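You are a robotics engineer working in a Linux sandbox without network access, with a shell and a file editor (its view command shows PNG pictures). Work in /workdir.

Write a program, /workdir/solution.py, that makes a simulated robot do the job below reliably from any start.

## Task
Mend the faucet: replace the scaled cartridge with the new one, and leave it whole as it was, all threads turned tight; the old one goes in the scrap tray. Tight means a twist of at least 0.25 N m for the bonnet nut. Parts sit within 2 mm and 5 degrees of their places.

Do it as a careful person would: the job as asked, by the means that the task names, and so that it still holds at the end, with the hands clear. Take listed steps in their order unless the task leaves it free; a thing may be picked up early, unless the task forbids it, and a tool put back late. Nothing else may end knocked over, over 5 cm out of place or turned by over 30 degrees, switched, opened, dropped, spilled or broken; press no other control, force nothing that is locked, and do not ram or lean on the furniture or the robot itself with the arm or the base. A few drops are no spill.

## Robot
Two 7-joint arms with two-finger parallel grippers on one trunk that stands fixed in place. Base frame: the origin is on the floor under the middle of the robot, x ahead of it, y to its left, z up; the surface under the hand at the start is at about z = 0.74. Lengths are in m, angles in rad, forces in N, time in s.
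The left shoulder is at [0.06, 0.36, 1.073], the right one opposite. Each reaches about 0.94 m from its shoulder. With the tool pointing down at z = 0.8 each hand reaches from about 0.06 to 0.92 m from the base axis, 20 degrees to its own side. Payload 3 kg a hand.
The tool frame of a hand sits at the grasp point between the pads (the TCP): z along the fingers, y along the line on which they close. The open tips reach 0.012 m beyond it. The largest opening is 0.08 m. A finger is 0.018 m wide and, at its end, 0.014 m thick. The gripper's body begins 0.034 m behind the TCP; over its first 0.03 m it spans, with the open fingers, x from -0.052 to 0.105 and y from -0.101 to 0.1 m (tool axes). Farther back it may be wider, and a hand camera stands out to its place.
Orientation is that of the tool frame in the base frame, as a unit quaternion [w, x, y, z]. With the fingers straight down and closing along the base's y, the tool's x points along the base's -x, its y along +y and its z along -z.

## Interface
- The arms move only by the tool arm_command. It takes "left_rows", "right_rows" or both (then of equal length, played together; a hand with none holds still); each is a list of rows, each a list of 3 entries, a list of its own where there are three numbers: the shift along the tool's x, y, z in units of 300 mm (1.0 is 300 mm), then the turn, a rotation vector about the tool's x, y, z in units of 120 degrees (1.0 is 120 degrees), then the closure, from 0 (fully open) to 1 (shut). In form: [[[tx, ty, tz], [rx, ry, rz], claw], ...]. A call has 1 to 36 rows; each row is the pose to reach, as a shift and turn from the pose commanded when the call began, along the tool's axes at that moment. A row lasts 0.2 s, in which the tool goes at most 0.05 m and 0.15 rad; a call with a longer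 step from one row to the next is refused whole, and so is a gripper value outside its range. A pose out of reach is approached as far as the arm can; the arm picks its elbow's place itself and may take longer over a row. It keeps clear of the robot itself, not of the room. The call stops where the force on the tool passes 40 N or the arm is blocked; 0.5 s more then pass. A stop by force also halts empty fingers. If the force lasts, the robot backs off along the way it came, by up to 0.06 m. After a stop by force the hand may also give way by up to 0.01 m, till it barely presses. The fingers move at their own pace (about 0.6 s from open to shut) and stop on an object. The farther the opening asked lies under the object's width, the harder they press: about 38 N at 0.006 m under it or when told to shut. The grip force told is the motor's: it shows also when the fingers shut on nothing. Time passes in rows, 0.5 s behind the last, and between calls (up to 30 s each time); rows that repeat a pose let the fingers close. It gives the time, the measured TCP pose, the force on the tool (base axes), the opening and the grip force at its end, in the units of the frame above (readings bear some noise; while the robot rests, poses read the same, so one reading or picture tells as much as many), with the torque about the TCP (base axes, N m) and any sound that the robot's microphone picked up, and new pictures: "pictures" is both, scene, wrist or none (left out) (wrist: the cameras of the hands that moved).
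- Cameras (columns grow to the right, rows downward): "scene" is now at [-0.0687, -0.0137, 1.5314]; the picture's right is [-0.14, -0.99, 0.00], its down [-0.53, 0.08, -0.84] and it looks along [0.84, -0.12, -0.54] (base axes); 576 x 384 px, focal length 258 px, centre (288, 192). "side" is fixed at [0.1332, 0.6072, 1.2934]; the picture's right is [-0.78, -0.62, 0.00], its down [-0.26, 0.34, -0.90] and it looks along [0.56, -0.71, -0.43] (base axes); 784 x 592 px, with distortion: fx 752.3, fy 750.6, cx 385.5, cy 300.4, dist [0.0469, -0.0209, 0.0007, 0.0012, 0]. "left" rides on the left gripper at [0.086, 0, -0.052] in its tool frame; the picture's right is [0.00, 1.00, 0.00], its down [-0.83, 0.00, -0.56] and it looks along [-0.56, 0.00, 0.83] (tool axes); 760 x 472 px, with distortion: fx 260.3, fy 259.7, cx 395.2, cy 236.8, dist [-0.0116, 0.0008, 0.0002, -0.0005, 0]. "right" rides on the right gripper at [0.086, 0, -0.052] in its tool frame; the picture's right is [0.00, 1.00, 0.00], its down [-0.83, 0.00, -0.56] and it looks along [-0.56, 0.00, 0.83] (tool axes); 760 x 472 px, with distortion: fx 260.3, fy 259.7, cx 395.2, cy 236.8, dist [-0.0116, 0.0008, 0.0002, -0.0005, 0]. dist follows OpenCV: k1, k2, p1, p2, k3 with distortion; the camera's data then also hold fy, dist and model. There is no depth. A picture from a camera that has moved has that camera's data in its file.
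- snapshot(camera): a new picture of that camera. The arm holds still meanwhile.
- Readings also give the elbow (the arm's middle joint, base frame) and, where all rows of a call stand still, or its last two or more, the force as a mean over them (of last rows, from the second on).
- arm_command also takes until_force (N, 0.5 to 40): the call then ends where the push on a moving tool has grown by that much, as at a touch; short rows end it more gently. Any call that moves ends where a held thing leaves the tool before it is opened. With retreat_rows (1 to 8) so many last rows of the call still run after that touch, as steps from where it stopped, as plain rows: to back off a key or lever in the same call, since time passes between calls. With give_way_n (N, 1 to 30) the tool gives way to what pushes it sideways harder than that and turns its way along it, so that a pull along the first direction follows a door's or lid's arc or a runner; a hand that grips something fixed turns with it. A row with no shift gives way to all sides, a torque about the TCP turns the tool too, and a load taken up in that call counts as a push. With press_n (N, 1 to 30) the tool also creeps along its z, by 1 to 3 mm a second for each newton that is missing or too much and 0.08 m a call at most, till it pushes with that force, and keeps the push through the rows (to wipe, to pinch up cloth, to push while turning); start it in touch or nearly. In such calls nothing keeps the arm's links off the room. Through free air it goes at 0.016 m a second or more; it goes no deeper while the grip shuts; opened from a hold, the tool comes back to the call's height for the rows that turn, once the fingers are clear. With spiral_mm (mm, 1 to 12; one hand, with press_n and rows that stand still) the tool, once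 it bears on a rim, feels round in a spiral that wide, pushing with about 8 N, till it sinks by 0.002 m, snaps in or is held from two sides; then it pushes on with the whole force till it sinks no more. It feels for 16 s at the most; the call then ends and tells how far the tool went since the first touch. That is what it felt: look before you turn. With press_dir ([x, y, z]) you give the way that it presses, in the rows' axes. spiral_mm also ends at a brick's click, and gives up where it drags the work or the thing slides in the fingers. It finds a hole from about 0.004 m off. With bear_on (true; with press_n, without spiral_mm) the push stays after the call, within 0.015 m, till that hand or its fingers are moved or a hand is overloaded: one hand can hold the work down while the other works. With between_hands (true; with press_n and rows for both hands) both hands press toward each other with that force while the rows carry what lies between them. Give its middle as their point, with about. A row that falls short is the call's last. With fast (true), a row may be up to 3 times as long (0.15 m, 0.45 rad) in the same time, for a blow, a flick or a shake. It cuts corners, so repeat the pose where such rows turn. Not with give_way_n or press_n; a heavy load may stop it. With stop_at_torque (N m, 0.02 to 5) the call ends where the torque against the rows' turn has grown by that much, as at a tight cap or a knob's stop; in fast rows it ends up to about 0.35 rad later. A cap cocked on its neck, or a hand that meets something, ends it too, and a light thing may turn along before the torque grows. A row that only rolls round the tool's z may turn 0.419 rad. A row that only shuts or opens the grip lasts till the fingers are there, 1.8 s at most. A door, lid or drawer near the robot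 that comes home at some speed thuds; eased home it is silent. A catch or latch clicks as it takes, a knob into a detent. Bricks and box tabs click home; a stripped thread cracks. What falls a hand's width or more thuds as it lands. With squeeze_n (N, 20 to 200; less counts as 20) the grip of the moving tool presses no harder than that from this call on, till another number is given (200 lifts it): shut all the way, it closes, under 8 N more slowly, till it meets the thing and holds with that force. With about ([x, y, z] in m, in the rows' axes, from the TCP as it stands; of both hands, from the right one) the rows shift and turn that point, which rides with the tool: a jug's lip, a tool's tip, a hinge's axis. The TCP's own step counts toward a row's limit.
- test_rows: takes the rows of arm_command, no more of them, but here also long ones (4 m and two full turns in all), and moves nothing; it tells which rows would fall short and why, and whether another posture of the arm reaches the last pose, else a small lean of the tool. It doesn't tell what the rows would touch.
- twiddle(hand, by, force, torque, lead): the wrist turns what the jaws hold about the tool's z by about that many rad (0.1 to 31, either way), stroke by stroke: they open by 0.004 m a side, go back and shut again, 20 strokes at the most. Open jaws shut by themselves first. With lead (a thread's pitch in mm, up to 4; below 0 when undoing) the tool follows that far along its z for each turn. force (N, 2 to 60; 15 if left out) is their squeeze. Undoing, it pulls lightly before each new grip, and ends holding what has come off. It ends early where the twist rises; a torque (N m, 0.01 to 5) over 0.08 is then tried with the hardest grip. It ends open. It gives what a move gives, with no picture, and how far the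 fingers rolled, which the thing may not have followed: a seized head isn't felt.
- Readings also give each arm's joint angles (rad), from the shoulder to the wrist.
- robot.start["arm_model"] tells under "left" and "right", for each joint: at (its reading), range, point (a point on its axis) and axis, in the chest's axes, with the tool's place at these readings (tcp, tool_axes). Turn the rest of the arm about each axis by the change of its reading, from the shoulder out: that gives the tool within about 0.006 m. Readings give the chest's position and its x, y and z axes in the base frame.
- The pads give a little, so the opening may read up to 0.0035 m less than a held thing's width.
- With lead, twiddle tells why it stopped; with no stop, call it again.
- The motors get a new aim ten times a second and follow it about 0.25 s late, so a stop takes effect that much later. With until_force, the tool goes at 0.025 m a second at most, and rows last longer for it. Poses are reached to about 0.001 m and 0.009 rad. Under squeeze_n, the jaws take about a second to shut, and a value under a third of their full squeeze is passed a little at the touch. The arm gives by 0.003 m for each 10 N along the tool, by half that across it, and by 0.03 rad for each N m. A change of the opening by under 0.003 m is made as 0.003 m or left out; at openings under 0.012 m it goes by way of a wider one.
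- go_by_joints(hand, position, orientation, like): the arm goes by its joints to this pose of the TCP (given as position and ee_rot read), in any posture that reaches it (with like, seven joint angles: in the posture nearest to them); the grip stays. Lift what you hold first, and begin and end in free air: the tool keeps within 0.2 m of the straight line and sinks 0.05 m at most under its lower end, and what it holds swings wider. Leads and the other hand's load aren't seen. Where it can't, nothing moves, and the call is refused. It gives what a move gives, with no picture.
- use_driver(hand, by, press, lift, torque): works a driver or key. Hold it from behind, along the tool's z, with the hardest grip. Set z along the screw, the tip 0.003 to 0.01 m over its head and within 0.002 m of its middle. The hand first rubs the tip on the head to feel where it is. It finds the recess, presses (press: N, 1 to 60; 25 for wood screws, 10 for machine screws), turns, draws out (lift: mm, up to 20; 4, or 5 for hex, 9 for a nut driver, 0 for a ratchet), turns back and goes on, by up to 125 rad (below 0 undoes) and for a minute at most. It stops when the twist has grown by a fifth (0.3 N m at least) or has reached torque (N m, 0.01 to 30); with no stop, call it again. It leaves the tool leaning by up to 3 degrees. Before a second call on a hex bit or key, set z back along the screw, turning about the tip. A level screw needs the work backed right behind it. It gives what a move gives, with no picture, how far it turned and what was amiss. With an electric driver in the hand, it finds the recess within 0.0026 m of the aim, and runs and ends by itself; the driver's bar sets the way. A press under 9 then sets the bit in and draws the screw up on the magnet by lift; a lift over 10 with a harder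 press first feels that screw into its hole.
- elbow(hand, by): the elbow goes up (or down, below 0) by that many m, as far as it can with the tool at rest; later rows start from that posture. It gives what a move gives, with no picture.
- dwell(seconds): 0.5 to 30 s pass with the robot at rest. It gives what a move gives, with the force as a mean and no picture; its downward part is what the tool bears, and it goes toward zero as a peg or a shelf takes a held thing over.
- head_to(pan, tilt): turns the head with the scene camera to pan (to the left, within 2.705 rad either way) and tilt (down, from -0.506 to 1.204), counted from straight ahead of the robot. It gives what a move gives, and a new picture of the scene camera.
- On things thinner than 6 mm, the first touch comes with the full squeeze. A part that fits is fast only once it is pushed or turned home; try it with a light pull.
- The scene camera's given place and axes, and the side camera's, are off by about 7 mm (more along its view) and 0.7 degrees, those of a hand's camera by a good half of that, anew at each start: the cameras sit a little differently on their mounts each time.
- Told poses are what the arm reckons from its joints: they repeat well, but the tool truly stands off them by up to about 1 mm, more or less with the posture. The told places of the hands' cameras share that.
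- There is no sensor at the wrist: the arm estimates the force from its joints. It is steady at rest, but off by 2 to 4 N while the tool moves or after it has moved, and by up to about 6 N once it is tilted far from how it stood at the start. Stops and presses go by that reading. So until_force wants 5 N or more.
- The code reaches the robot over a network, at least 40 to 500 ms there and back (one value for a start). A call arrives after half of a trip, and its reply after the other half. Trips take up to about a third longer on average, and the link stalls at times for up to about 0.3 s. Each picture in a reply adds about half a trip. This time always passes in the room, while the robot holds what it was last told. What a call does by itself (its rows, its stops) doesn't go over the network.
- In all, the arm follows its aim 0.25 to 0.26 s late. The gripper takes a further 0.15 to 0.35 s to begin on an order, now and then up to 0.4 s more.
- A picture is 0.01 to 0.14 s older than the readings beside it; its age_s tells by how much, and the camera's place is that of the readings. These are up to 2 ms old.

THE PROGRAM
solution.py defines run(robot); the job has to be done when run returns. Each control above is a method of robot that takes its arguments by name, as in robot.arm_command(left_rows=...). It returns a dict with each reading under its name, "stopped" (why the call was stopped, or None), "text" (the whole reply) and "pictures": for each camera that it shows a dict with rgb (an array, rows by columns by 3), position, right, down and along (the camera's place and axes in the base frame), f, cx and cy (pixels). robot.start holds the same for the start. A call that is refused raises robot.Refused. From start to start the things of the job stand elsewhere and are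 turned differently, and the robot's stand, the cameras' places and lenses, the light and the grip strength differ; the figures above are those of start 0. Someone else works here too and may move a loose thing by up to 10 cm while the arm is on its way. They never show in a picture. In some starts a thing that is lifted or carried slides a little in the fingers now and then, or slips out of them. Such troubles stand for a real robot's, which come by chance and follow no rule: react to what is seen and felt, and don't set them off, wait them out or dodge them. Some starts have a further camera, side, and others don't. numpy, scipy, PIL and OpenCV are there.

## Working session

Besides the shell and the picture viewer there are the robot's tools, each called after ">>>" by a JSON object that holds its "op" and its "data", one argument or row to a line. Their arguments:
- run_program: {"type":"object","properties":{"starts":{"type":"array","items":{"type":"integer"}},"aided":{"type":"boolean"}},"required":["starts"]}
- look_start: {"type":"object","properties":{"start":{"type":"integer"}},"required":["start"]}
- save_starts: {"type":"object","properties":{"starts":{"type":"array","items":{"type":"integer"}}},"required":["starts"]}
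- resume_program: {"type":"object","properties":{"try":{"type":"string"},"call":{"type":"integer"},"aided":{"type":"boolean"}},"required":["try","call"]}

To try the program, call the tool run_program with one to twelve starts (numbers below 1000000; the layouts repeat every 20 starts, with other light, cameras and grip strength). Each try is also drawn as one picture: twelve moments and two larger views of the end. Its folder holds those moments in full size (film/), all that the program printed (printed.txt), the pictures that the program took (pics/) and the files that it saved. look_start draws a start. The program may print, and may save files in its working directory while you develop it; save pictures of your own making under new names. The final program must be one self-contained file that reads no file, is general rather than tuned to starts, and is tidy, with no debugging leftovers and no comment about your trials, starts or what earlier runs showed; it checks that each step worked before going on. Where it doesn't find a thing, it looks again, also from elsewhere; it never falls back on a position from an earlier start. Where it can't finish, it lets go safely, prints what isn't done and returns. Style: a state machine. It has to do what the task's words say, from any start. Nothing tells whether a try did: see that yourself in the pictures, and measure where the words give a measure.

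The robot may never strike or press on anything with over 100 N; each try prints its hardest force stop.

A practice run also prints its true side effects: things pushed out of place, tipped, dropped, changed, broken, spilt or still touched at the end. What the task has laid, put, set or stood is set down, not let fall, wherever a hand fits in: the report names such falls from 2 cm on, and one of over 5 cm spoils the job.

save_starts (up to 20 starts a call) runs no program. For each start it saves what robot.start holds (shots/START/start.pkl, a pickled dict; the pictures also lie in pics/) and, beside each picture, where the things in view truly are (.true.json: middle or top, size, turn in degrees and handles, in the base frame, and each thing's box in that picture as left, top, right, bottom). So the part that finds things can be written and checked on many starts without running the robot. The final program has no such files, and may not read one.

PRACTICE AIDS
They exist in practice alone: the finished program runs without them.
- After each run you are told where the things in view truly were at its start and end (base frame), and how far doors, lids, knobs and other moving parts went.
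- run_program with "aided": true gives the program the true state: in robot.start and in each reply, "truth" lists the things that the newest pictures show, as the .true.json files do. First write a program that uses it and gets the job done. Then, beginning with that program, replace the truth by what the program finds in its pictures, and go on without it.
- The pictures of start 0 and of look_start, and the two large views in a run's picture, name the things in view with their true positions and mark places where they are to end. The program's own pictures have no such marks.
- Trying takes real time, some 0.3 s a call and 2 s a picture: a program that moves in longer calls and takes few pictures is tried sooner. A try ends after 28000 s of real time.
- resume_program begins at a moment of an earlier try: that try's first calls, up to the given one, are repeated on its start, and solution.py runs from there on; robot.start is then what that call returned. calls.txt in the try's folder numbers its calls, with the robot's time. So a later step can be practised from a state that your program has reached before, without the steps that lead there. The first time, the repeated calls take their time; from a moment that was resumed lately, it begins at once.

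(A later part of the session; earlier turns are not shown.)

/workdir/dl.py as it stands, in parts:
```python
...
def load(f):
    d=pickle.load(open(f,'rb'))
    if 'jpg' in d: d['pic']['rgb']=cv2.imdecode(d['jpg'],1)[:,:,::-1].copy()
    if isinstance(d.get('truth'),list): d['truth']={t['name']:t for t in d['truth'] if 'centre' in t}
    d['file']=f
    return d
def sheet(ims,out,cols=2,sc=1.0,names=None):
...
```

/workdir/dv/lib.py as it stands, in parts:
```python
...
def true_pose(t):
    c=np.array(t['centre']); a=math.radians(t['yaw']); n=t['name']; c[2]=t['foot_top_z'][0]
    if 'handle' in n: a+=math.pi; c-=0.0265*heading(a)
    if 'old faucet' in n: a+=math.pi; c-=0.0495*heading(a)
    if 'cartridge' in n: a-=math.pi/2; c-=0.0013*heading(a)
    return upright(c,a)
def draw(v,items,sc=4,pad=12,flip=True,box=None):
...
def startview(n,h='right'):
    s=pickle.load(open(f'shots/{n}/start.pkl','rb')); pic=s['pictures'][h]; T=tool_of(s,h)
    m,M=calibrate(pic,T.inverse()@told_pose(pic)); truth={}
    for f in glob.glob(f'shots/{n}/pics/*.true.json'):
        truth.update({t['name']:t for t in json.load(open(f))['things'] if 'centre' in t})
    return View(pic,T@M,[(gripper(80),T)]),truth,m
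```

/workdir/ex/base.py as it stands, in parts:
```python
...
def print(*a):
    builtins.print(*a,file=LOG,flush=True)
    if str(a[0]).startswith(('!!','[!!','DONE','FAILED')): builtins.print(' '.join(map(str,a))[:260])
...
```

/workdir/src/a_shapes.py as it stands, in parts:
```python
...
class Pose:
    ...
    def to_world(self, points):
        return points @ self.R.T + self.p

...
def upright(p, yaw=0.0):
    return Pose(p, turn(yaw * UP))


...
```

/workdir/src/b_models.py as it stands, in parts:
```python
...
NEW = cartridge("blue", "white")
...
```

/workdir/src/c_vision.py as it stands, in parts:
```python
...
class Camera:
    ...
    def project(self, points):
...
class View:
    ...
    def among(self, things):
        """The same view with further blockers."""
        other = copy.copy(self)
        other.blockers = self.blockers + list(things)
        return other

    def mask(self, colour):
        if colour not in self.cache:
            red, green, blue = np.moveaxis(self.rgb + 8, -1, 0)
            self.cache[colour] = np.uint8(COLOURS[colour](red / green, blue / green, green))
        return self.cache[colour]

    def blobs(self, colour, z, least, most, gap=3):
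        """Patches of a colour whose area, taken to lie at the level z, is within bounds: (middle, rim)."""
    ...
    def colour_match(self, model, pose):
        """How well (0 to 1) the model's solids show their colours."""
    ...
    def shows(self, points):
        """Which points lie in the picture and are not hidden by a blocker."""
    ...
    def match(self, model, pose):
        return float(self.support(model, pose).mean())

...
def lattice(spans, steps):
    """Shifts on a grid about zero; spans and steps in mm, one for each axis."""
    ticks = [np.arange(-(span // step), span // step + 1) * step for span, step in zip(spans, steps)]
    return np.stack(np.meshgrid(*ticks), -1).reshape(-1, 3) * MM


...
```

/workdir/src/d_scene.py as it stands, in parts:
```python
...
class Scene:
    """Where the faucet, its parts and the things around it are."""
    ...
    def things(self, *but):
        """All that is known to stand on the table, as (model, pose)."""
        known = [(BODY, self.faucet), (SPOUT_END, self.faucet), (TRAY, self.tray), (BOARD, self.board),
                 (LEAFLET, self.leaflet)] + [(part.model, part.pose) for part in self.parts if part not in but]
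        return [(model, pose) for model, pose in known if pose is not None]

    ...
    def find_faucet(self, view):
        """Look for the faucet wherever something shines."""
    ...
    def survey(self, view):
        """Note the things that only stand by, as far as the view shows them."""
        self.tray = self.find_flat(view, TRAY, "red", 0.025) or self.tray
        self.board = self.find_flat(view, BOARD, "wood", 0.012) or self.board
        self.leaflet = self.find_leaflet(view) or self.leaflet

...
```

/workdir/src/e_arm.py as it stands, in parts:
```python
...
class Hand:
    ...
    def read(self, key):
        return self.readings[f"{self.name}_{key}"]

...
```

```bash
cd /workdir && cat build.sh dv/spy.py dv/lib.py dv/s1.py dl.py
```

```text
#!/bin/bash
# build.sh            -> final program ; build.sh ex/X.py [nojob] -> dev build with spy
cd /workdir
if [ -z "$1" ]; then cat src/*.py > solution.py; else cat src/*.py dv/spy.py "$1" > solution.py; fi
python3 -m py_compile solution.py && wc -l solution.py


import builtins, pickle, time as _time
np.set_printoptions(precision=4, suppress=True, linewidth=200)
_LOG = open('log.txt', 'w')
def log(*a):
    print(*a, file=_LOG, flush=True)
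class Spy:
    """dev only: logs calls and keeps pictures with the truth"""
    def __init__(s, robot):
        s._r = robot; s.start = robot.start; s.Refused = robot.Refused; s.n = 0; s.calls = 0; s.last = dict(robot.start); s.tag = ''; s.truth = {}; s.extra = lambda: {}
        s.note(robot.start)
    def note(s, r):
        T = r.get('truth') or []
        s.now = {t['name']: t for t in T if 'centre' in t}; s.truth.update(s.now)
    def __getattr__(s, name):
        def f(**k):
            r = getattr(s._r, name)(**k); s.calls += 1
            if name == 'snapshot':
                s.n += 1; s.note(r); pic = r['pictures'][k['camera']]
                pickle.dump(dict(pic={a: b for a, b in pic.items() if a != 'rgb'}, jpg=cv2.imencode('.png', pic['rgb'][:, :, ::-1])[1], state={a: b for a, b in s.last.items() if a not in ('pictures', 'text', 'truth', 'arm_model')}, truth=s.now, hand=k['camera'], **s.extra()), open(f'{s.n:03d}_{s.tag}.pkl', 'wb'))
                log(f'   c{s.calls} pic {s.n} {k["camera"]}', sorted(r) if s.n == 1 else '')
            elif 'right_position' in r:
                s.last = r; h = 'left' if 'left_rows' in k or k.get('hand') == 'left' else 'right'
                o = {a: b for a, b in k.items() if not a.endswith('_rows')}
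                log(f'   c{s.calls} t{r["t"]:.0f} {h[0]} n{len(k.get(h + "_rows", []))} {o or ""} p{r[h + "_position"]} j7 {r[h + "_joint angles"][6]} w {r[h + "_width"]} F{r[h + "_wrist_force"]} Tz {r[h + "_wrist_torque"][2]}', r.get('heard') or '', r['stopped'] or '')
            return r
        return f
import sys; sys.path.insert(0,'/workdir')
from dl import *
import os,time,json
for f in sorted(glob.glob('/workdir/src/[a-d]_*.py')): exec(compile(open(f).read(),f,'exec'))
np.set_printoptions(precision=2,suppress=True,linewidth=170)
def q2R(q): return Rotation.from_quat([q[1],q[2],q[3],q[0]]).as_matrix()
TN={'faucet handle':'handle','trim dome':'dome','bonnet nut':'nut','new cartridge':'new','scaled cartridge':'old'}
def true_pose(t):
    c=np.array(t['centre']); a=math.radians(t['yaw']); n=t['name']; c[2]=t['foot_top_z'][0]
    if 'handle' in n: a+=math.pi; c-=0.0265*heading(a)
    if 'old faucet' in n: a+=math.pi; c-=0.0495*heading(a)
    if 'cartridge' in n: a-=math.pi/2; c-=0.0013*heading(a)
    return upright(c,a)
def draw(v,items,sc=4,pad=12,flip=True,box=None):
    rgb=v.rgb; U=[v.outline(m,pose)[1] for m,pose in items]
    A=np.vstack(U+[np.zeros((0,2))]) 
    if len(A)<3: box=(0,0,760,472)
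    else: x0,y0=np.maximum(A.min(0)-pad,0).astype(int); x1,y1=np.minimum(A.max(0)+pad,[rgb.shape[1],rgb.shape[0]]).astype(int)
    if box: x0,y0,x1,y1=box
    if sc>20: sc=sc/max(x1-x0,y1-y0)
    im=cv2.resize((255*(rgb[y0:y1,x0:x1]/255)**0.7).astype(np.uint8),None,fx=sc,fy=sc,interpolation=cv2.INTER_CUBIC)
    for u,c in zip(U,[(255,0,255),(0,255,255),(255,0,0),(0,255,0),(255,255,0)]*4):
        for p in (u-[x0,y0]+.5)*sc-.5: cv2.circle(im,(int(round(p[0])),int(round(p[1]))),1 if sc>1.5 else 0,c,-1)
    return im[::-1,::-1] if flip else im
def tool_of(s,h): return Pose(s[h+'_position'],q2R(s[h+'_ee_rot']))
def startview(n,h='right'):
    s=pickle.load(open(f'shots/{n}/start.pkl','rb')); pic=s['pictures'][h]; T=tool_of(s,h)
    m,M=calibrate(pic,T.inverse()@told_pose(pic)); truth={}
    for f in glob.glob(f'shots/{n}/pics/*.true.json'):
        truth.update({t['name']:t for t in json.load(open(f))['things'] if 'centre' in t})
    return View(pic,T@M,[(gripper(80),T)]),truth,m
exec(open('dv/lib.py').read())
ims=[]
for n in range(int(sys.argv[1]),20,2):
    t0=time.time(); v,T,m=startview(n); S=Scene(); ok=S.find_faucet(v); t1=time.time()
    line=f'{n} cal {m:.2f} '
    if not ok: print(line,'NO FAUCET'); continue
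    line+=f"F {1000*(S.faucet.p-[*T['trim dome']['centre'][:2],.74])} {math.degrees(S.faucet.yaw):.0f} m{v.match(S.assembly(),S.faucet):.2f}"
    S.survey(v)
    for k,p in(('scrap tray',S.tray),('faucet parts board',S.board)):
        line+=f' {k[-5:]} '+(str((1000*(p.p-T[k]['centre'])[:2]).round(0))+f"{math.degrees(wrap(p.yaw-math.radians(T[k]['yaw']),math.pi)):.0f}" if p and k in T else str(p and 'ok'))
    line+=f' leaf {S.leaflet and (S.leaflet.p[:2],round(math.degrees(S.leaflet.yaw)))}'; t2=time.time()
    C=S.candidates(S.new,v); t=T['new cartridge']
    line+=' new '+' '.join(f"{r:.2f} {(1000*(p.to_world(NEW.middle)-t['centre'])).round(0)} tilt {math.degrees(p.tilt):.0f}" for r,p in C[:2])
    print(line,f't {t1-t0:.1f} {t2-t1:.1f} {time.time()-t2:.1f}',flush=True)
import pickle,cv2,numpy as np,glob
def load(f):
    d=pickle.load(open(f,'rb'))
    if 'jpg' in d: d['pic']['rgb']=cv2.imdecode(d['jpg'],1)[:,:,::-1].copy()
    if isinstance(d.get('truth'),list): d['truth']={t['name']:t for t in d['truth'] if 'centre' in t}
    d['file']=f
    return d
def sheet(ims,out,cols=2,sc=1.0,names=None):
    L=[]
    for i,im in enumerate(ims):
        im=np.ascontiguousarray(im[:,:,::-1])
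        if sc!=1: im=cv2.resize(im,None,fx=sc,fy=sc,interpolation=cv2.INTER_CUBIC if sc>1 else cv2.INTER_AREA)
        if names: cv2.putText(im,names[i],(3,14),0,0.45,(0,255,255),1)
        L.append(im)
    h=max(i.shape[0] for i in L); w=max(i.shape[1] for i in L)
    L=[cv2.copyMakeBorder(i,0,h-i.shape[0],0,w-i.shape[1],0) for i in L]
    while len(L)%cols: L.append(np.zeros_like(L[0]))
    cv2.imwrite(out,np.vstack([np.hstack(L[i:i+cols]) for i in range(0,len(L),cols)]))
```

View /workdir/start0/pics/000_scene.png

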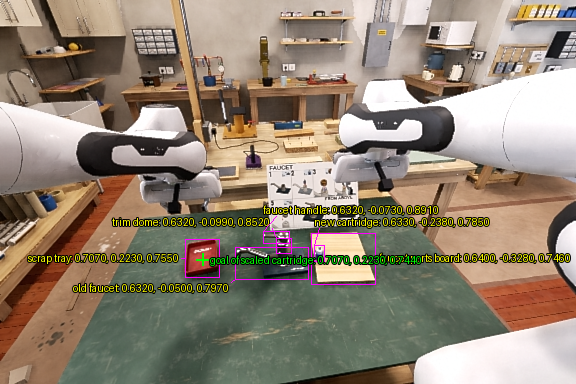

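```bash
cd /workdir && git init -q 2>/dev/null; cat ex/base.py ex/e13.py ex/e14.py; cat > /tmp/a.py <<'E'
exec(open('dv/lib.py').read())
ims=[];names=[]
for n in (0,2,10,16,6,17):
    s=pickle.load(open(f'shots/{n}/start.pkl','rb'))
    ims.append(s['pictures']['right']['rgb'][::-1,::-1]); names.append(f'{n} right')
sheet(ims,'v/a.png',2,0.9,names)
E
python3 /tmp/a.py
```

```text
LOG=open('log.txt','w')
import builtins
def print(*a):
    builtins.print(*a,file=LOG,flush=True)
    if str(a[0]).startswith(('!!','[!!','DONE','FAILED')): builtins.print(' '.join(map(str,a))[:260])
class Fail(Exception): pass
class B(Dev):
    n=0
    def call(s,name,tag=None,h='right',**k):
        r=Dev.call(s,name,tag,h,**k)
        if 'heard' in r['text'] and not tag: print('   sound',r.get('heard'),r['t'])
        return r
    def see(s,tag,name=None,h='right'):
        r=s.r.snapshot(camera=h); pic=r['pictures'][h]; s.n+=1
        T={t['name']:t for t in r['truth'] if 'centre' in t}
        pickle.dump(dict(pic={k:v for k,v in pic.items() if k!='rgb'},jpg=cv2.imencode('.png',pic['rgb'][:,:,::-1])[1],state={k:v for k,v in s.last.items() if k not in('pictures','text','truth')},truth=T,hand=h),open(f'{s.n:03d}_{tag}.pkl','wb'))
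        for k,t in T.items():
            o=s.known.get(k)
            if o is not None and k!=s.held and np.linalg.norm(np.subtract(o['centre'],t['centre']))>0.004: print('!! MOVED',k,o['centre'],o['yaw'],'->',t['centre'],t['yaw'],t['tilt'],'t',s.last['t'],tag)
            s.known[k]=t
        if s.held and s.held in T:
            p,R=s.pose(h); t=T[s.held]
            o=1000*R.T@(np.array(t['centre'])-p)
            if tag=='grip': s.o=o
            elif tag in('lift','carry','low') and (np.linalg.norm(o-s.o)>2.5 or t['tilt']>2): print('!! SLID',tag,s.held,np.round(o-s.o,1),t['tilt']); s.o=o
            print('   held',tag,s.held,np.round(1000*R.T@(np.array(t['centre'])-p),1),'relyaw',round((t['yaw']-math.degrees(s.yaw(h))+180)%360-180),'tilt',t['tilt'],'w',s.last[h+'_width'],'g',s.last[h+'_finger_force'],'t',s.last['t'])
        return T.get(name)
    def go(s,p,yaw,h='right',**k):
        y0=s.yaw(h); g=0.4-s.last[h+'_joint angles'][6]*(1 if h=='right' else -1)
        y0+=2*math.pi*round((g-y0)/(2*math.pi))
        if abs(yaw-y0)>2.8: s.move(None,down((yaw+y0)/2),h,tag=None)
        r=s.move(p,down(yaw),h,tag=None,**k)
        if r['stopped'] and 'until_force' not in k:
            s.rep('!! STOP',h); s.see('stop',h=h); s.call('dwell',seconds=2); s.see('stop2',h=h); s.r.snapshot(camera='side'); raise Fail()
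        return r
def axis(t):
    c=np.array(t['centre']); a=math.radians(t['yaw'])
    if 'handle' in t['name']: c[:2]-=0.0265*np.array([math.cos(a+math.pi),math.sin(a+math.pi)])
    if 'cartridge' in t['name']: c[:2]-=0.0013*np.array([math.cos(a-math.pi/2),math.sin(a-math.pi/2)])
    return c[:2],t['foot_top_z'][0]
def run(robot):
    D=B(robot); D.known={t['name']:t for t in robot.start['truth'] if 'centre' in t}; D.held=None
    try: job(D)
    except Fail: print('FAILED')
def job(D):
    z=np.zeros(3); Y=math.pi/2
    D.go([0.45,0.42,1.1],0,'left')
    D.go([0.62,-0.1,1.05],0); D.see('over')
    F,_=axis(D.known['trim dome']); F=list(F)
    def pick(name,yaw,dz,h='right',op=0.08):
        for k in range(3):
            c,z0=axis(D.known[name])
            if name=='new cartridge':
                yaw=math.radians((D.known[name]['yaw']+90+45)%90-45)
            D.go(list(c)+[0.95],yaw,h,claw=1-op/0.08); 
            D.go(list(c)+[max(z0+dz+0.05,0.83)],yaw,h); t=D.see('hover',name,h)
            if t and np.linalg.norm(axis(t)[0]-c)<0.003: break
        D.go(list(c)+[z0+dz],yaw,h,step=0.02); D.see('pre',name,h)
        D.grip(0,h,tag=None); D.held=name; D.see('grip',name,h)
        if D.last[h+'_width']<0.004: print('!! EMPTY'); raise Fail()
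        if z0>0.8:
            p=D.pose(h)[0]; D.go(p+[0,0,0.016],yaw,h,step=0.001); print('   pull',name,'heard' in D.last['text'],D.last[h+'_wrist_force'])
        D.go(list(c)+[0.91+dz],yaw,h,step=0.02); D.see('lift',name,h)
        return yaw
    def put(P,yaw,dz,h='right',zt=0.74):
        D.go(list(P)+[0.91+dz],yaw,h); D.see('carry',h=h)
        D.go(list(P)+[zt+dz+0.012],yaw,h); D.see('low',h=h)
        D.go(list(P)+[zt+dz-0.01],yaw,h,until_force=6,step=0.005)
        D.grip(0.08,h,tag=None); D.go(list(P)+[zt+dz+0.06],yaw,h); D.see('put',h=h); D.held=None
        D.go(list(P)+[0.95],yaw,h)
    def fit(name,yaw,dz,zs,press):
        D.go(F+[0.91+dz],yaw); D.see('carry')
        D.go(F+[zs+dz+0.025],yaw); D.see('low')
        D.go(F+[zs+dz-0.005],yaw,until_force=6,step=0.005); t=D.see('touch',name)
        if D.pose()[0][2]>zs+dz+0.004: D.rows('right',[(z,z,1)]*10,'spiral',press_n=10,spiral_mm=3)
        if press: D.rows('right',[(z,z,1)]*10,'press',press_n=press)
    for k,(dx,dy,dz,yw,pt) in enumerate([(0,0,1.0,0,0),(0,0,0.95,0,0),(0.04,0,0.96,-0.8,0),(-0.03,0,0.97,0.8,0.3),(0,0,0.97,2.4,0)]):
        D.move([F[0]+dx,F[1]+dy,dz],down(yw,pt),tag=None); D.see('cal')
    P=[[F[0]-0.19,F[1]-0.02],[F[0]-0.19,F[1]-0.14],[F[0]-0.19,F[1]-0.26]]
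    pick('faucet handle',Y,0.013); put(P[0],Y,0.013)
    pick('trim dome',0,0.029); put(P[1],0,0.029)
    D.go(F+[0.92],0); D.see('nut'); D.go(F+[0.861],0,step=0.02)
    for k in range(4):
        r=D.call('twiddle','tw',hand='right',by=-31,force=40,lead=-1.5)
        if r['stopped']: break
    if not r['stopped']: D.see('nut'); raise Fail()
    D.grip(0,tag=None); D.held='bonnet nut'; D.see('grip')
    D.rel([0,0,0.065],step=0.02,tag=None); D.go(F+[0.935],0); D.see('lift'); put(P[2],0,0.025)
    D.go([0.5,-0.42,1.05],0); D.see('rest')
    D.go(F+[1.0],0,'left'); D.see('over',h='left')
    pick('scaled cartridge',0,0.061,'left',0.04)
    D.go([0.65,0.25,1.0],0,'left'); D.see('tray',h='left')
    put(D.known['scrap tray']['centre'][:2],0,0.061,'left',0.744)
    D.go([0.45,0.42,1.1],0,'left')
    if D.known['new cartridge']['tilt']>5:
        c=D.known['new cartridge']['centre']
        D.go([c[0],c[1],0.95],0); D.see('lying'); D.go([c[0]-0.02,c[1]-0.03,0.92],0.5); D.see('lying');raise Fail()
    yw=pick('new cartridge',0,0.061,op=0.04)
    yw=(yw-math.radians(D.known['new cartridge']['yaw']+90)+1.0)%(2*math.pi)-1.0
    if yw>4: yw-=2*math.pi
    fit('new cartridge',yw,0.061,0.825,0); D.grip(0.05,tag=None); D.go(F+[0.95],yw); D.see('put'); D.held=None
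    pick('bonnet nut',0,0.025); fit('bonnet nut',0,0.025,0.842,0)
    for k in range(3):
        r=D.call('twiddle','tw',hand='right',by=28,force=25,lead=1.5,torque=0.45)
        if r['stopped']: break
    D.see('tight'); D.held=None; D.move(F+[0.95],tag=None,claw=0)
    pick('trim dome',0,0.029); fit('trim dome',0,0.029,0.832,28); D.grip(0.08,tag=None); D.go(F+[0.95],0); D.see('put'); D.held=None
    pick('faucet handle',math.radians(D.known['faucet handle']['yaw']+180),0.013); fit('faucet handle',Y,0.013,0.875,28); D.grip(0.08,tag=None); D.go(F+[0.98],Y); D.see('put')
    print('DONE')
def run(robot):
    D=Dev(robot); z=np.zeros(3)
    p0=D.pose()[0]
    tot=0
    for k in range(9):
        for j in range(3 if k else 1):
            a=1.6 if k else 1.3
            D.rows('right',[(z,np.array([0,0,a*i/4]),0.2) for i in range(1,5)])
        D.move(p0+[0,0,min(0.006,tot*0.0015/6.283)],down(D.yaw()),tag=None)
        D.grip(0,tag=None); pg=D.pose()[0]
        n=3 if k<4 else 8
        for j in range(n):
            m=int(33/n)
            r=D.rows('right',[(z,np.array([0,0,-4.8/n*i/m]),1) for i in range(1,m+1)],press_n=5,press_dir=[0,0,-1])
            tot+=4.8/n
            if k>=4:
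                t=[t for t in robot.snapshot(camera='right')['truth'] if t['name']=='bonnet nut'][0]
                print(k,f'{tot/6.283:.2f}',np.round(1000*(D.pose()[0]-p0),1),r['right_wrist_force'],r['right_wrist_torque'][2],t['centre'],t['yaw'],t['tilt'],r.get('heard',''),r['stopped'] or '')
            if D.pose()[0][2]-pg[2]>0.008: return
        D.grip(0.064,tag=None)
def run(robot):
    D=Dev(robot); z=np.zeros(3)
    def nut(): 
        t=[t for t in robot.snapshot(camera='right')['truth'] if t['name']=='bonnet nut'][0]; return t['centre'],t['yaw'],t['tilt']
    p0=D.pose()[0]; tot=0
    for k in range(9):
        if k:
            D.grip(0.064,tag=None)
            a=(D.last['right_joint angles'][6]+3.1)
            for j in range(3): D.rows('right',[(z,np.array([0,0,-a/3*i/4]),0.2) for i in range(1,5)])
            D.move([p0[0],p0[1],0.8665-min(0.005,tot*0.0015/6.283)],down(D.yaw()),tag=None)
            D.grip(0,tag=None)
        for j in range(3 if k else 1):
            y0=D.yaw()
            r=D.rows('right',[(z,np.array([0,0,(1.6 if k else 1.2)*i/11]),1) for i in range(1,12)],press_n=4,stop_at_torque=0.4)
            tot+=(y0-D.yaw()+1)%6.283-1
            if tot>22 or k==0 or r['stopped']: print(k,f'{tot/6.283:.2f}',np.round(1000*(D.pose()[0]-p0),1),r['right_wrist_force'],r['right_wrist_torque'][2],nut(),r.get('heard',''),(r['stopped'] or '')[:120])
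            if r['stopped']: break
        if tot>25.5 and not r['stopped']: break
```

View /workdir/v/a.png

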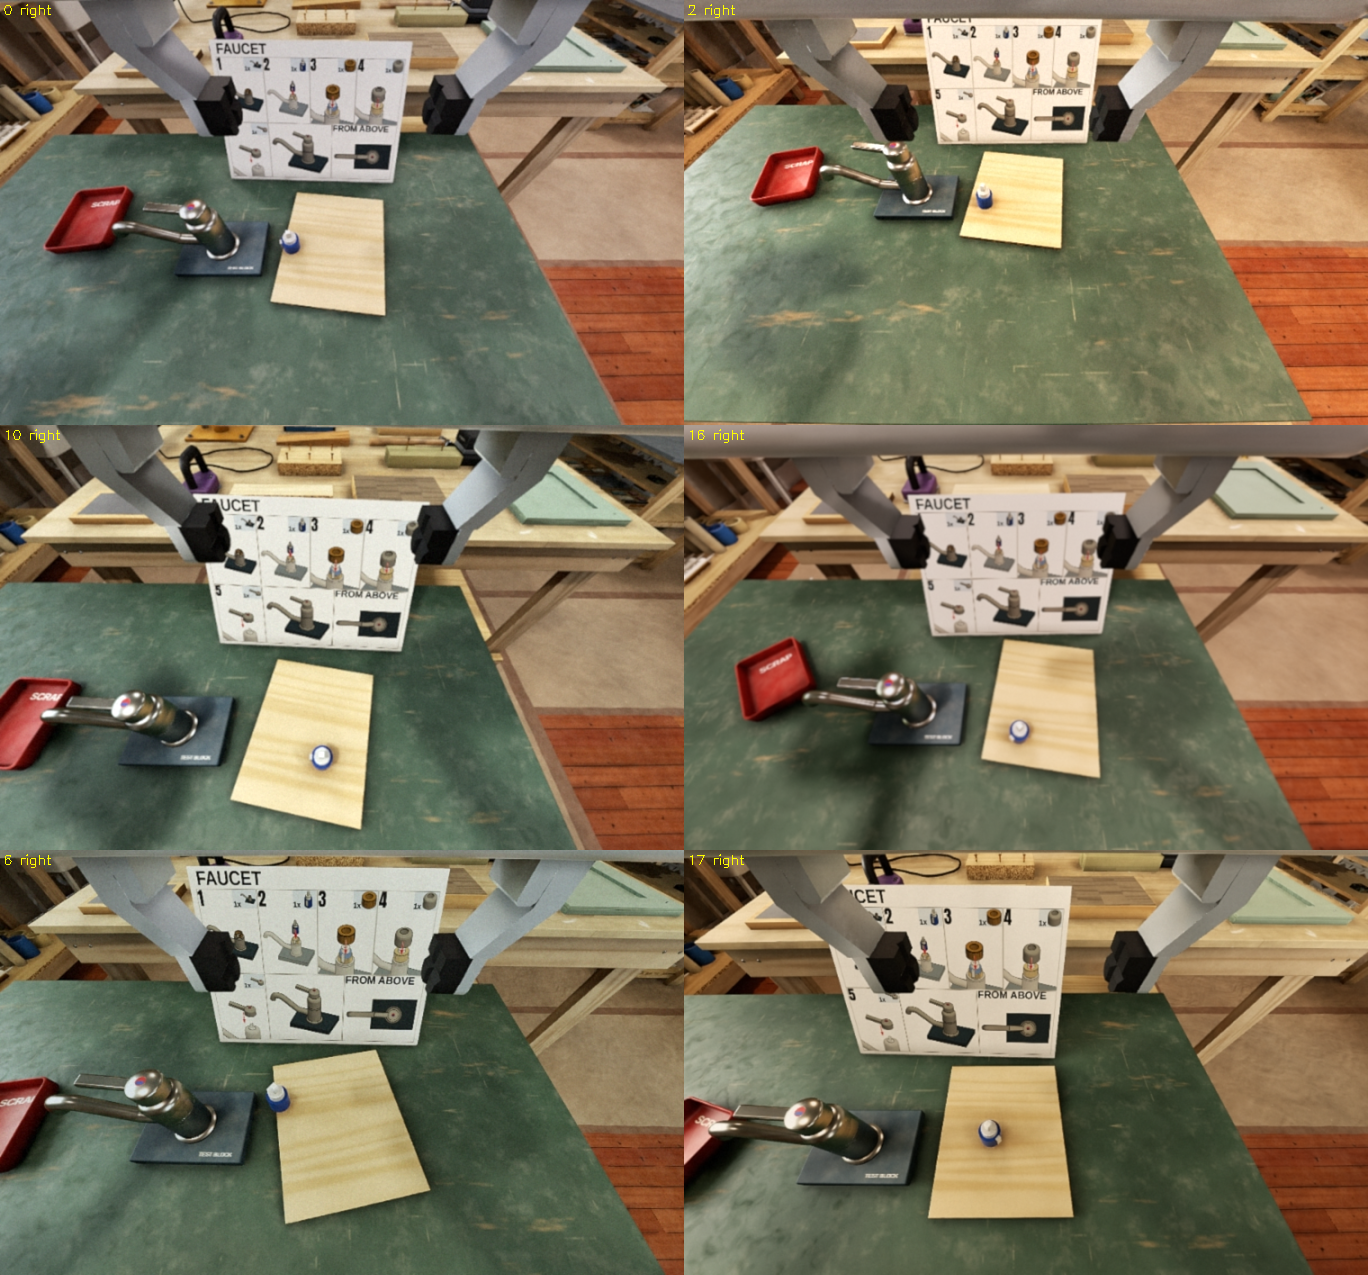

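```bash
cd /workdir && export OMP_NUM_THREADS=1 && cat > /tmp/a.py <<'E'
exec(open('dv/lib.py').read())
ims=[]
for n in (10,16):
    v,T,m=startview(n); S=Scene(); S.find_faucet(v); S.survey(v)
    print(n,[(mid,cv2.contourArea(np.float32(r[:,:2]))) for mid,r in v.blobs('blue',S.table+.025,1e-6,1)][:8], T['new cartridge']['centre'])
    P=true_pose(T['new cartridge']); print(v.match(NEW,P),v.colour_match(NEW,P), v.among(S.things(S.new)).shows(np.array([T['new cartridge']['centre']])))
    ims.append(draw(v,[(NEW,P)],300))
    u=v.camera.project(np.array(T['new cartridge']['centre'])).astype(int)
    ims.append(cv2.resize(np.dstack([v.mask('blue')*255]*3)[u[1]-25:u[1]+25,u[0]-25:u[0]+25],None,fx=6,fy=6,interpolation=0)[::-1,::-1])
v,T,m=startview(0); ims.append(np.dstack([v.mask('wood')*255]*3)[::-1,::-1][::2,::2])
v,T,m=startview(2); ims.append(np.dstack([v.mask('white')*255,v.mask('shine')*255,v.mask('table')*255])[::-1,::-1][::2,::2])
sheet(ims,'v/a.png',2)
E
python3 /tmp/a.py
```

```text
10 [(array([ 2.33, -0.17,  0.76]), 0.005327630978459563), (array([ 1.28, -0.23,  0.76]), 0.00015565860888955285), (array([1.25, 0.75, 0.76]), 0.006526455716890922), (array([ 0.58, -0.31,  0.76]), 0.00014295860102198077)] [0.583, -0.307, 0.785]
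0.6040379619389813 0.8191489361702128 [ True]
16 [(array([1.25, 0.89, 0.76]), 0.007357815244724009), (array([ 0.59, -0.14,  0.76]), 8.521446560116885e-05)] [0.591, -0.142, 0.785]
0.5000885982931124 0.5691489361702128 [ True]
```

View /workdir/v/a.png

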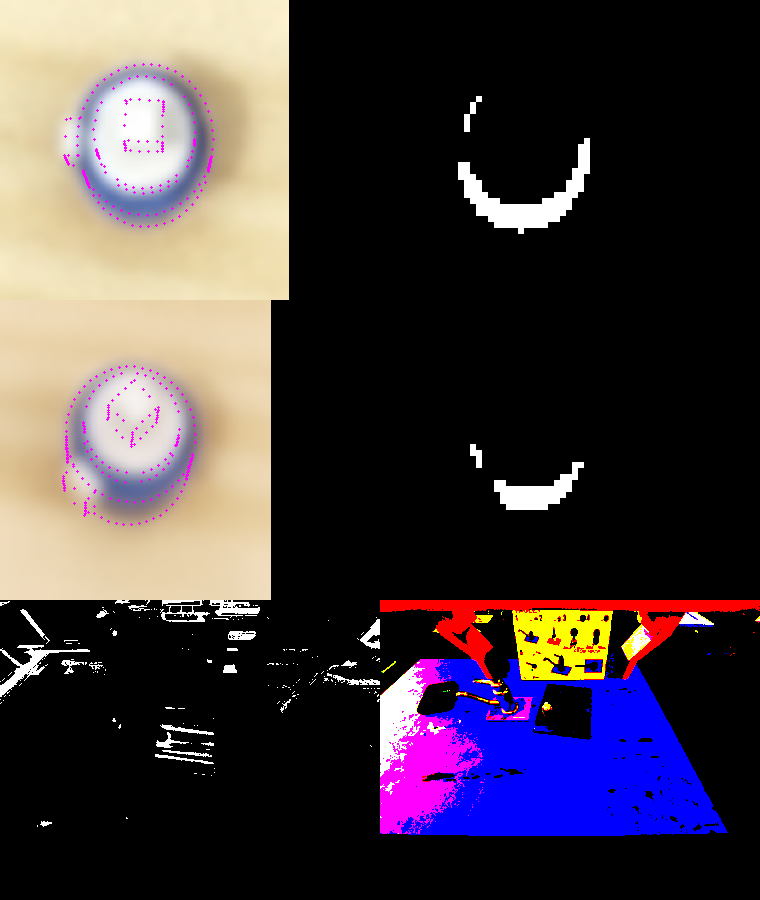

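```bash
cd /workdir && export OMP_NUM_THREADS=1 && cat dv/data.py && cat > /tmp/a.py <<'E'
exec(open('dv/lib.py').read())
for n in range(20):
  for h in ('right','left'):
    v,T,m=startview(n,h)
    def st(pts):
        pts=pts[v.shows(pts)]
        if len(pts)<20: return '-'*30
        u=v.camera.project(pts).round().astype(int); c=v.rgb[u[:,1],u[:,0]]+8
        r,b,g=c[:,0]/c[:,1],c[:,2]/c[:,1],c[:,1]
        f=lambda a:'%.2f-%.2f'%tuple(np.percentile(a,[12,88]))
        return f'r{f(r)} b{f(b)} g{np.percentile(g,15):.0f}-{np.percentile(g,85):.0f}'
    t=T['faucet parts board']; B=upright(t['centre'],math.radians(t['yaw']))
    s=''
    if h=='right': s+='board '+st(B.to_world(lattice((80,80,0),(4,4,1))))
    fx,fy=T['trim dome']['centre'][:2]
    s+=' table '+st(np.array([fx-.15,fy+(0.1 if h=='left' else -.1),.74])+lattice((60,250,0),(5,5,1)))
    print(n,h[0],f'{m:.2f} med {np.median(v.rgb[...,1]+8):.0f}',s)
E
python3 /tmp/a.py
```

```text
exec(open("dv/fing2.py").read().split("\nif __name__")[0])
def mounts():
    if os.path.exists('dv/mounts.pkl'): return pickle.load(open('dv/mounts.pkl','rb'))
    out={}
    for r in sorted(glob.glob('runs/015*')):
        F=sorted(glob.glob(r+'/*.pkl'))
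        for h,FF in (('right',F[:6]),('left',[f for f in F[20:] if f.endswith('_over.pkl')])):
            if not FF: continue
            V=toolviews(FF,np.zeros(7)); q,s,m=fingercal(V[:3]); cam=V[0].camera.pose; corr=cam.inverse()@q.inverse()@cam
            out[r,h]=np.r_[turn_vector(corr.R),corr.p,0]
    pickle.dump(out,open('dv/mounts.pkl','wb')); return out
MO=mounts()
def getview(r,k):
    g=glob.glob(f'{r}/{k:03d}_*.pkl')
    if not g: return None,None
    d=load(g[0]); h=d['hand']; s=d['state']
    if (r,h) not in MO: return None,None
    T=Pose(s[h+'_position'],q2R(s[h+'_ee_rot'])); d['tool']=T
    return View(d['pic'],MO[r,h],[(gripper(s[h+'_width']),T)]),d
GOOD=[f'runs/015_start{s}' for s in (1,5,6,7,11,12,13,14)]
0 r 0.78 med 119 board r1.09-1.12 b0.79-0.84 g206-220 table r0.83-1.00 b0.86-0.90 g103-129
0 l 0.79 med 97  table r0.83-0.89 b0.85-0.88 g82-103
1 r 0.80 med 107 board r1.13-1.18 b0.63-0.71 g194-216 table r0.84-0.94 b0.71-0.82 g93-130
1 l 0.81 med 96  table r0.83-0.90 b0.72-0.76 g88-104Traceback (most recent call last):
  File "/tmp/a.py", line 12, in <module>
    t=T['faucet parts board']; B=upright(t['centre'],math.radians(t['yaw']))
      ~^^^^^^^^^^^^^^^^^^^^^^
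KeyError: 'faucet parts board'
```

```bash
cd /workdir && export OMP_NUM_THREADS=1 && sed -i "s/    t=T\['faucet parts board'\]; B=/    t=T.get('faucet parts board') or [T[k] for k in T if 'board' in k][0]; B=/" /tmp/a.py && python3 /tmp/a.py
```

```text
0 r 0.78 med 119 board r1.09-1.12 b0.79-0.84 g206-220 table r0.83-1.00 b0.86-0.90 g103-129
0 l 0.79 med 97  table r0.83-0.89 b0.85-0.88 g82-103
1 r 0.80 med 107 board r1.13-1.18 b0.63-0.71 g194-216 table r0.84-0.94 b0.71-0.82 g93-130
1 l 0.81 med 96  table r0.83-0.90 b0.72-0.76 g88-104Traceback (most recent call last):
  File "/tmp/a.py", line 12, in <module>
    t=T.get('faucet parts board') or [T[k] for k in T if 'board' in k][0]; B=upright(t['centre'],math.radians(t['yaw']))
                                     ~~~~~~~~~~~~~~~~~~~~~~~~~~~~~~~~~^^^
IndexError: list index out of range
```

```bash
cd /workdir && export OMP_NUM_THREADS=1 && python3 - <<'E'
import json,glob
for n in range(20):
    T={}
    for f in glob.glob(f'shots/{n}/pics/*.true.json'): T.update({t['name']:t for t in json.load(open(f))['things'] if 'centre' in t})
    print(n,[k for k in T if k not in('faucet handle','trim dome','new cartridge','scrap tray','old faucet')])
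E
sed -i "s/    t=T.get('faucet parts board') or .*; B=upright/    t=T.get('faucet parts board',dict(centre=[5,5,0],yaw=0)); B=upright/" /tmp/a.py && python3 /tmp/a.py
```

```text
0 ['faucet parts board']
1 ['scaled cartridge', 'faucet parts board']
2 []
3 ['faucet parts board']
4 []
5 ['faucet parts board']
6 ['faucet parts board', 'faucet leaflet']
7 ['faucet parts board']
8 []
9 []
10 ['faucet parts board', 'faucet leaflet']
11 []
12 ['faucet parts board']
13 ['faucet parts board']
14 ['faucet parts board']
15 ['faucet parts board']
16 ['faucet parts board']
17 ['faucet parts board', 'faucet leaflet']
18 ['faucet parts board']
19 []
0 r 0.78 med 119 board r1.09-1.12 b0.79-0.84 g206-220 table r0.83-1.00 b0.86-0.90 g103-129
0 l 0.79 med 97  table r0.83-0.89 b0.85-0.88 g82-103
1 r 0.80 med 107 board r1.13-1.18 b0.63-0.71 g194-216 table r0.84-0.94 b0.71-0.82 g93-130
1 l 0.81 med 96  table r0.83-0.90 b0.72-0.76 g88-104
2 r 0.81 med 132 board ------------------------------ table r0.89-0.98 b0.72-0.79 g111-139
2 l 0.78 med 120  table r0.89-1.00 b0.71-0.76 g87-125
3 r 0.82 med 125 board r1.05-1.10 b0.72-0.82 g189-224 table r0.80-0.86 b0.80-0.83 g89-134
3 l 0.76 med 118  table r0.81-0.86 b0.79-0.82 g95-133
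4 r 0.76 med 124 board ------------------------------ table r0.81-0.90 b0.78-0.83 g95-131
4 l 0.82 med 119  table r0.86-0.95 b0.73-0.76 g76-116
5 r 0.71 med 114 board r1.06-1.09 b0.66-0.72 g227-243 table r0.78-0.86 b0.73-0.83 g95-122
5 l 0.68 med 95  table r0.83-0.91 b0.71-0.74 g62-98
6 r 0.83 med 114 board r1.07-1.11 b0.68-0.76 g178-197 table r0.82-0.95 b0.77-0.86 g101-129
6 l 0.84 med 114  table r0.87-0.94 b0.73-0.76 g93-122
7 r 0.78 med 114 board r1.11-1.17 b0.64-0.70 g184-207 table r0.79-0.88 b0.77-0.84 g91-133
7 l 0.76 med 81  table r0.82-0.89 b0.75-0.78 g67-85
8 r 0.83 med 115 board ------------------------------ table r0.84-0.95 b0.74-0.80 g73-125
8 l 0.79 med 118  table r0.77-0.86 b0.76-0.80 g72-124
9 r 0.76 med 116 board ------------------------------ table r0.82-0.97 b0.76-0.83 g81-137
9 l 0.76 med 103  table r0.84-0.91 b0.74-0.80 g41-111
10 r 0.77 med 118 board r1.06-1.10 b0.73-0.81 g219-240 table r0.81-1.06 b0.81-0.88 g83-238
10 l 0.85 med 101  table r0.85-0.93 b0.78-0.82 g65-121
11 r 0.78 med 114 board ------------------------------ table r0.85-1.12 b0.74-0.89 g103-164
11 l 0.84 med 92  table r0.81-0.89 b0.80-0.86 g75-102
12 r 0.85 med 113 board r1.11-1.16 b0.66-0.73 g199-222 table r0.85-1.07 b0.73-0.78 g76-124
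12 l 0.74 med 81  table r0.77-0.87 b0.72-0.78 g45-85
13 r 0.88 med 103 board r1.14-1.19 b0.64-0.71 g189-209 table r0.84-0.92 b0.75-0.82 g82-109
13 l 0.82 med 85  table r0.83-0.89 b0.78-0.82 g73-92
14 r 0.82 med 122 board r1.09-1.12 b0.70-0.78 g213-228 table r0.85-0.93 b0.75-0.79 g98-129
14 l 0.67 med 108  table r0.90-0.97 b0.74-0.78 g94-126
15 r 0.76 med 99 board r1.12-1.16 b0.68-0.75 g182-200 table r0.85-1.12 b0.73-0.81 g73-129
15 l 0.84 med 120  table r0.87-0.94 b0.76-0.80 g92-137
16 r 0.75 med 109 board r1.12-1.17 b0.72-0.81 g192-218 table r0.90-0.97 b0.76-0.82 g74-124
16 l 0.73 med 115  table r0.91-0.96 b0.74-0.78 g80-133
17 r 0.77 med 111 board r1.15-1.23 b0.62-0.70 g161-191 table r0.88-0.95 b0.71-0.83 g85-126
17 l 0.78 med 104  table r0.80-0.88 b0.75-0.80 g85-117
18 r 0.80 med 122 board r1.06-1.09 b0.75-0.81 g211-226 table r0.79-0.90 b0.83-0.91 g93-139
18 l 0.85 med 112  table r0.78-0.83 b0.85-0.89 g84-121
19 r 0.87 med 114 board ------------------------------ table r0.83-1.06 b0.81-0.86 g89-119
19 l 0.79 med 123  table r0.81-0.89 b0.82-0.85 g89-129
```

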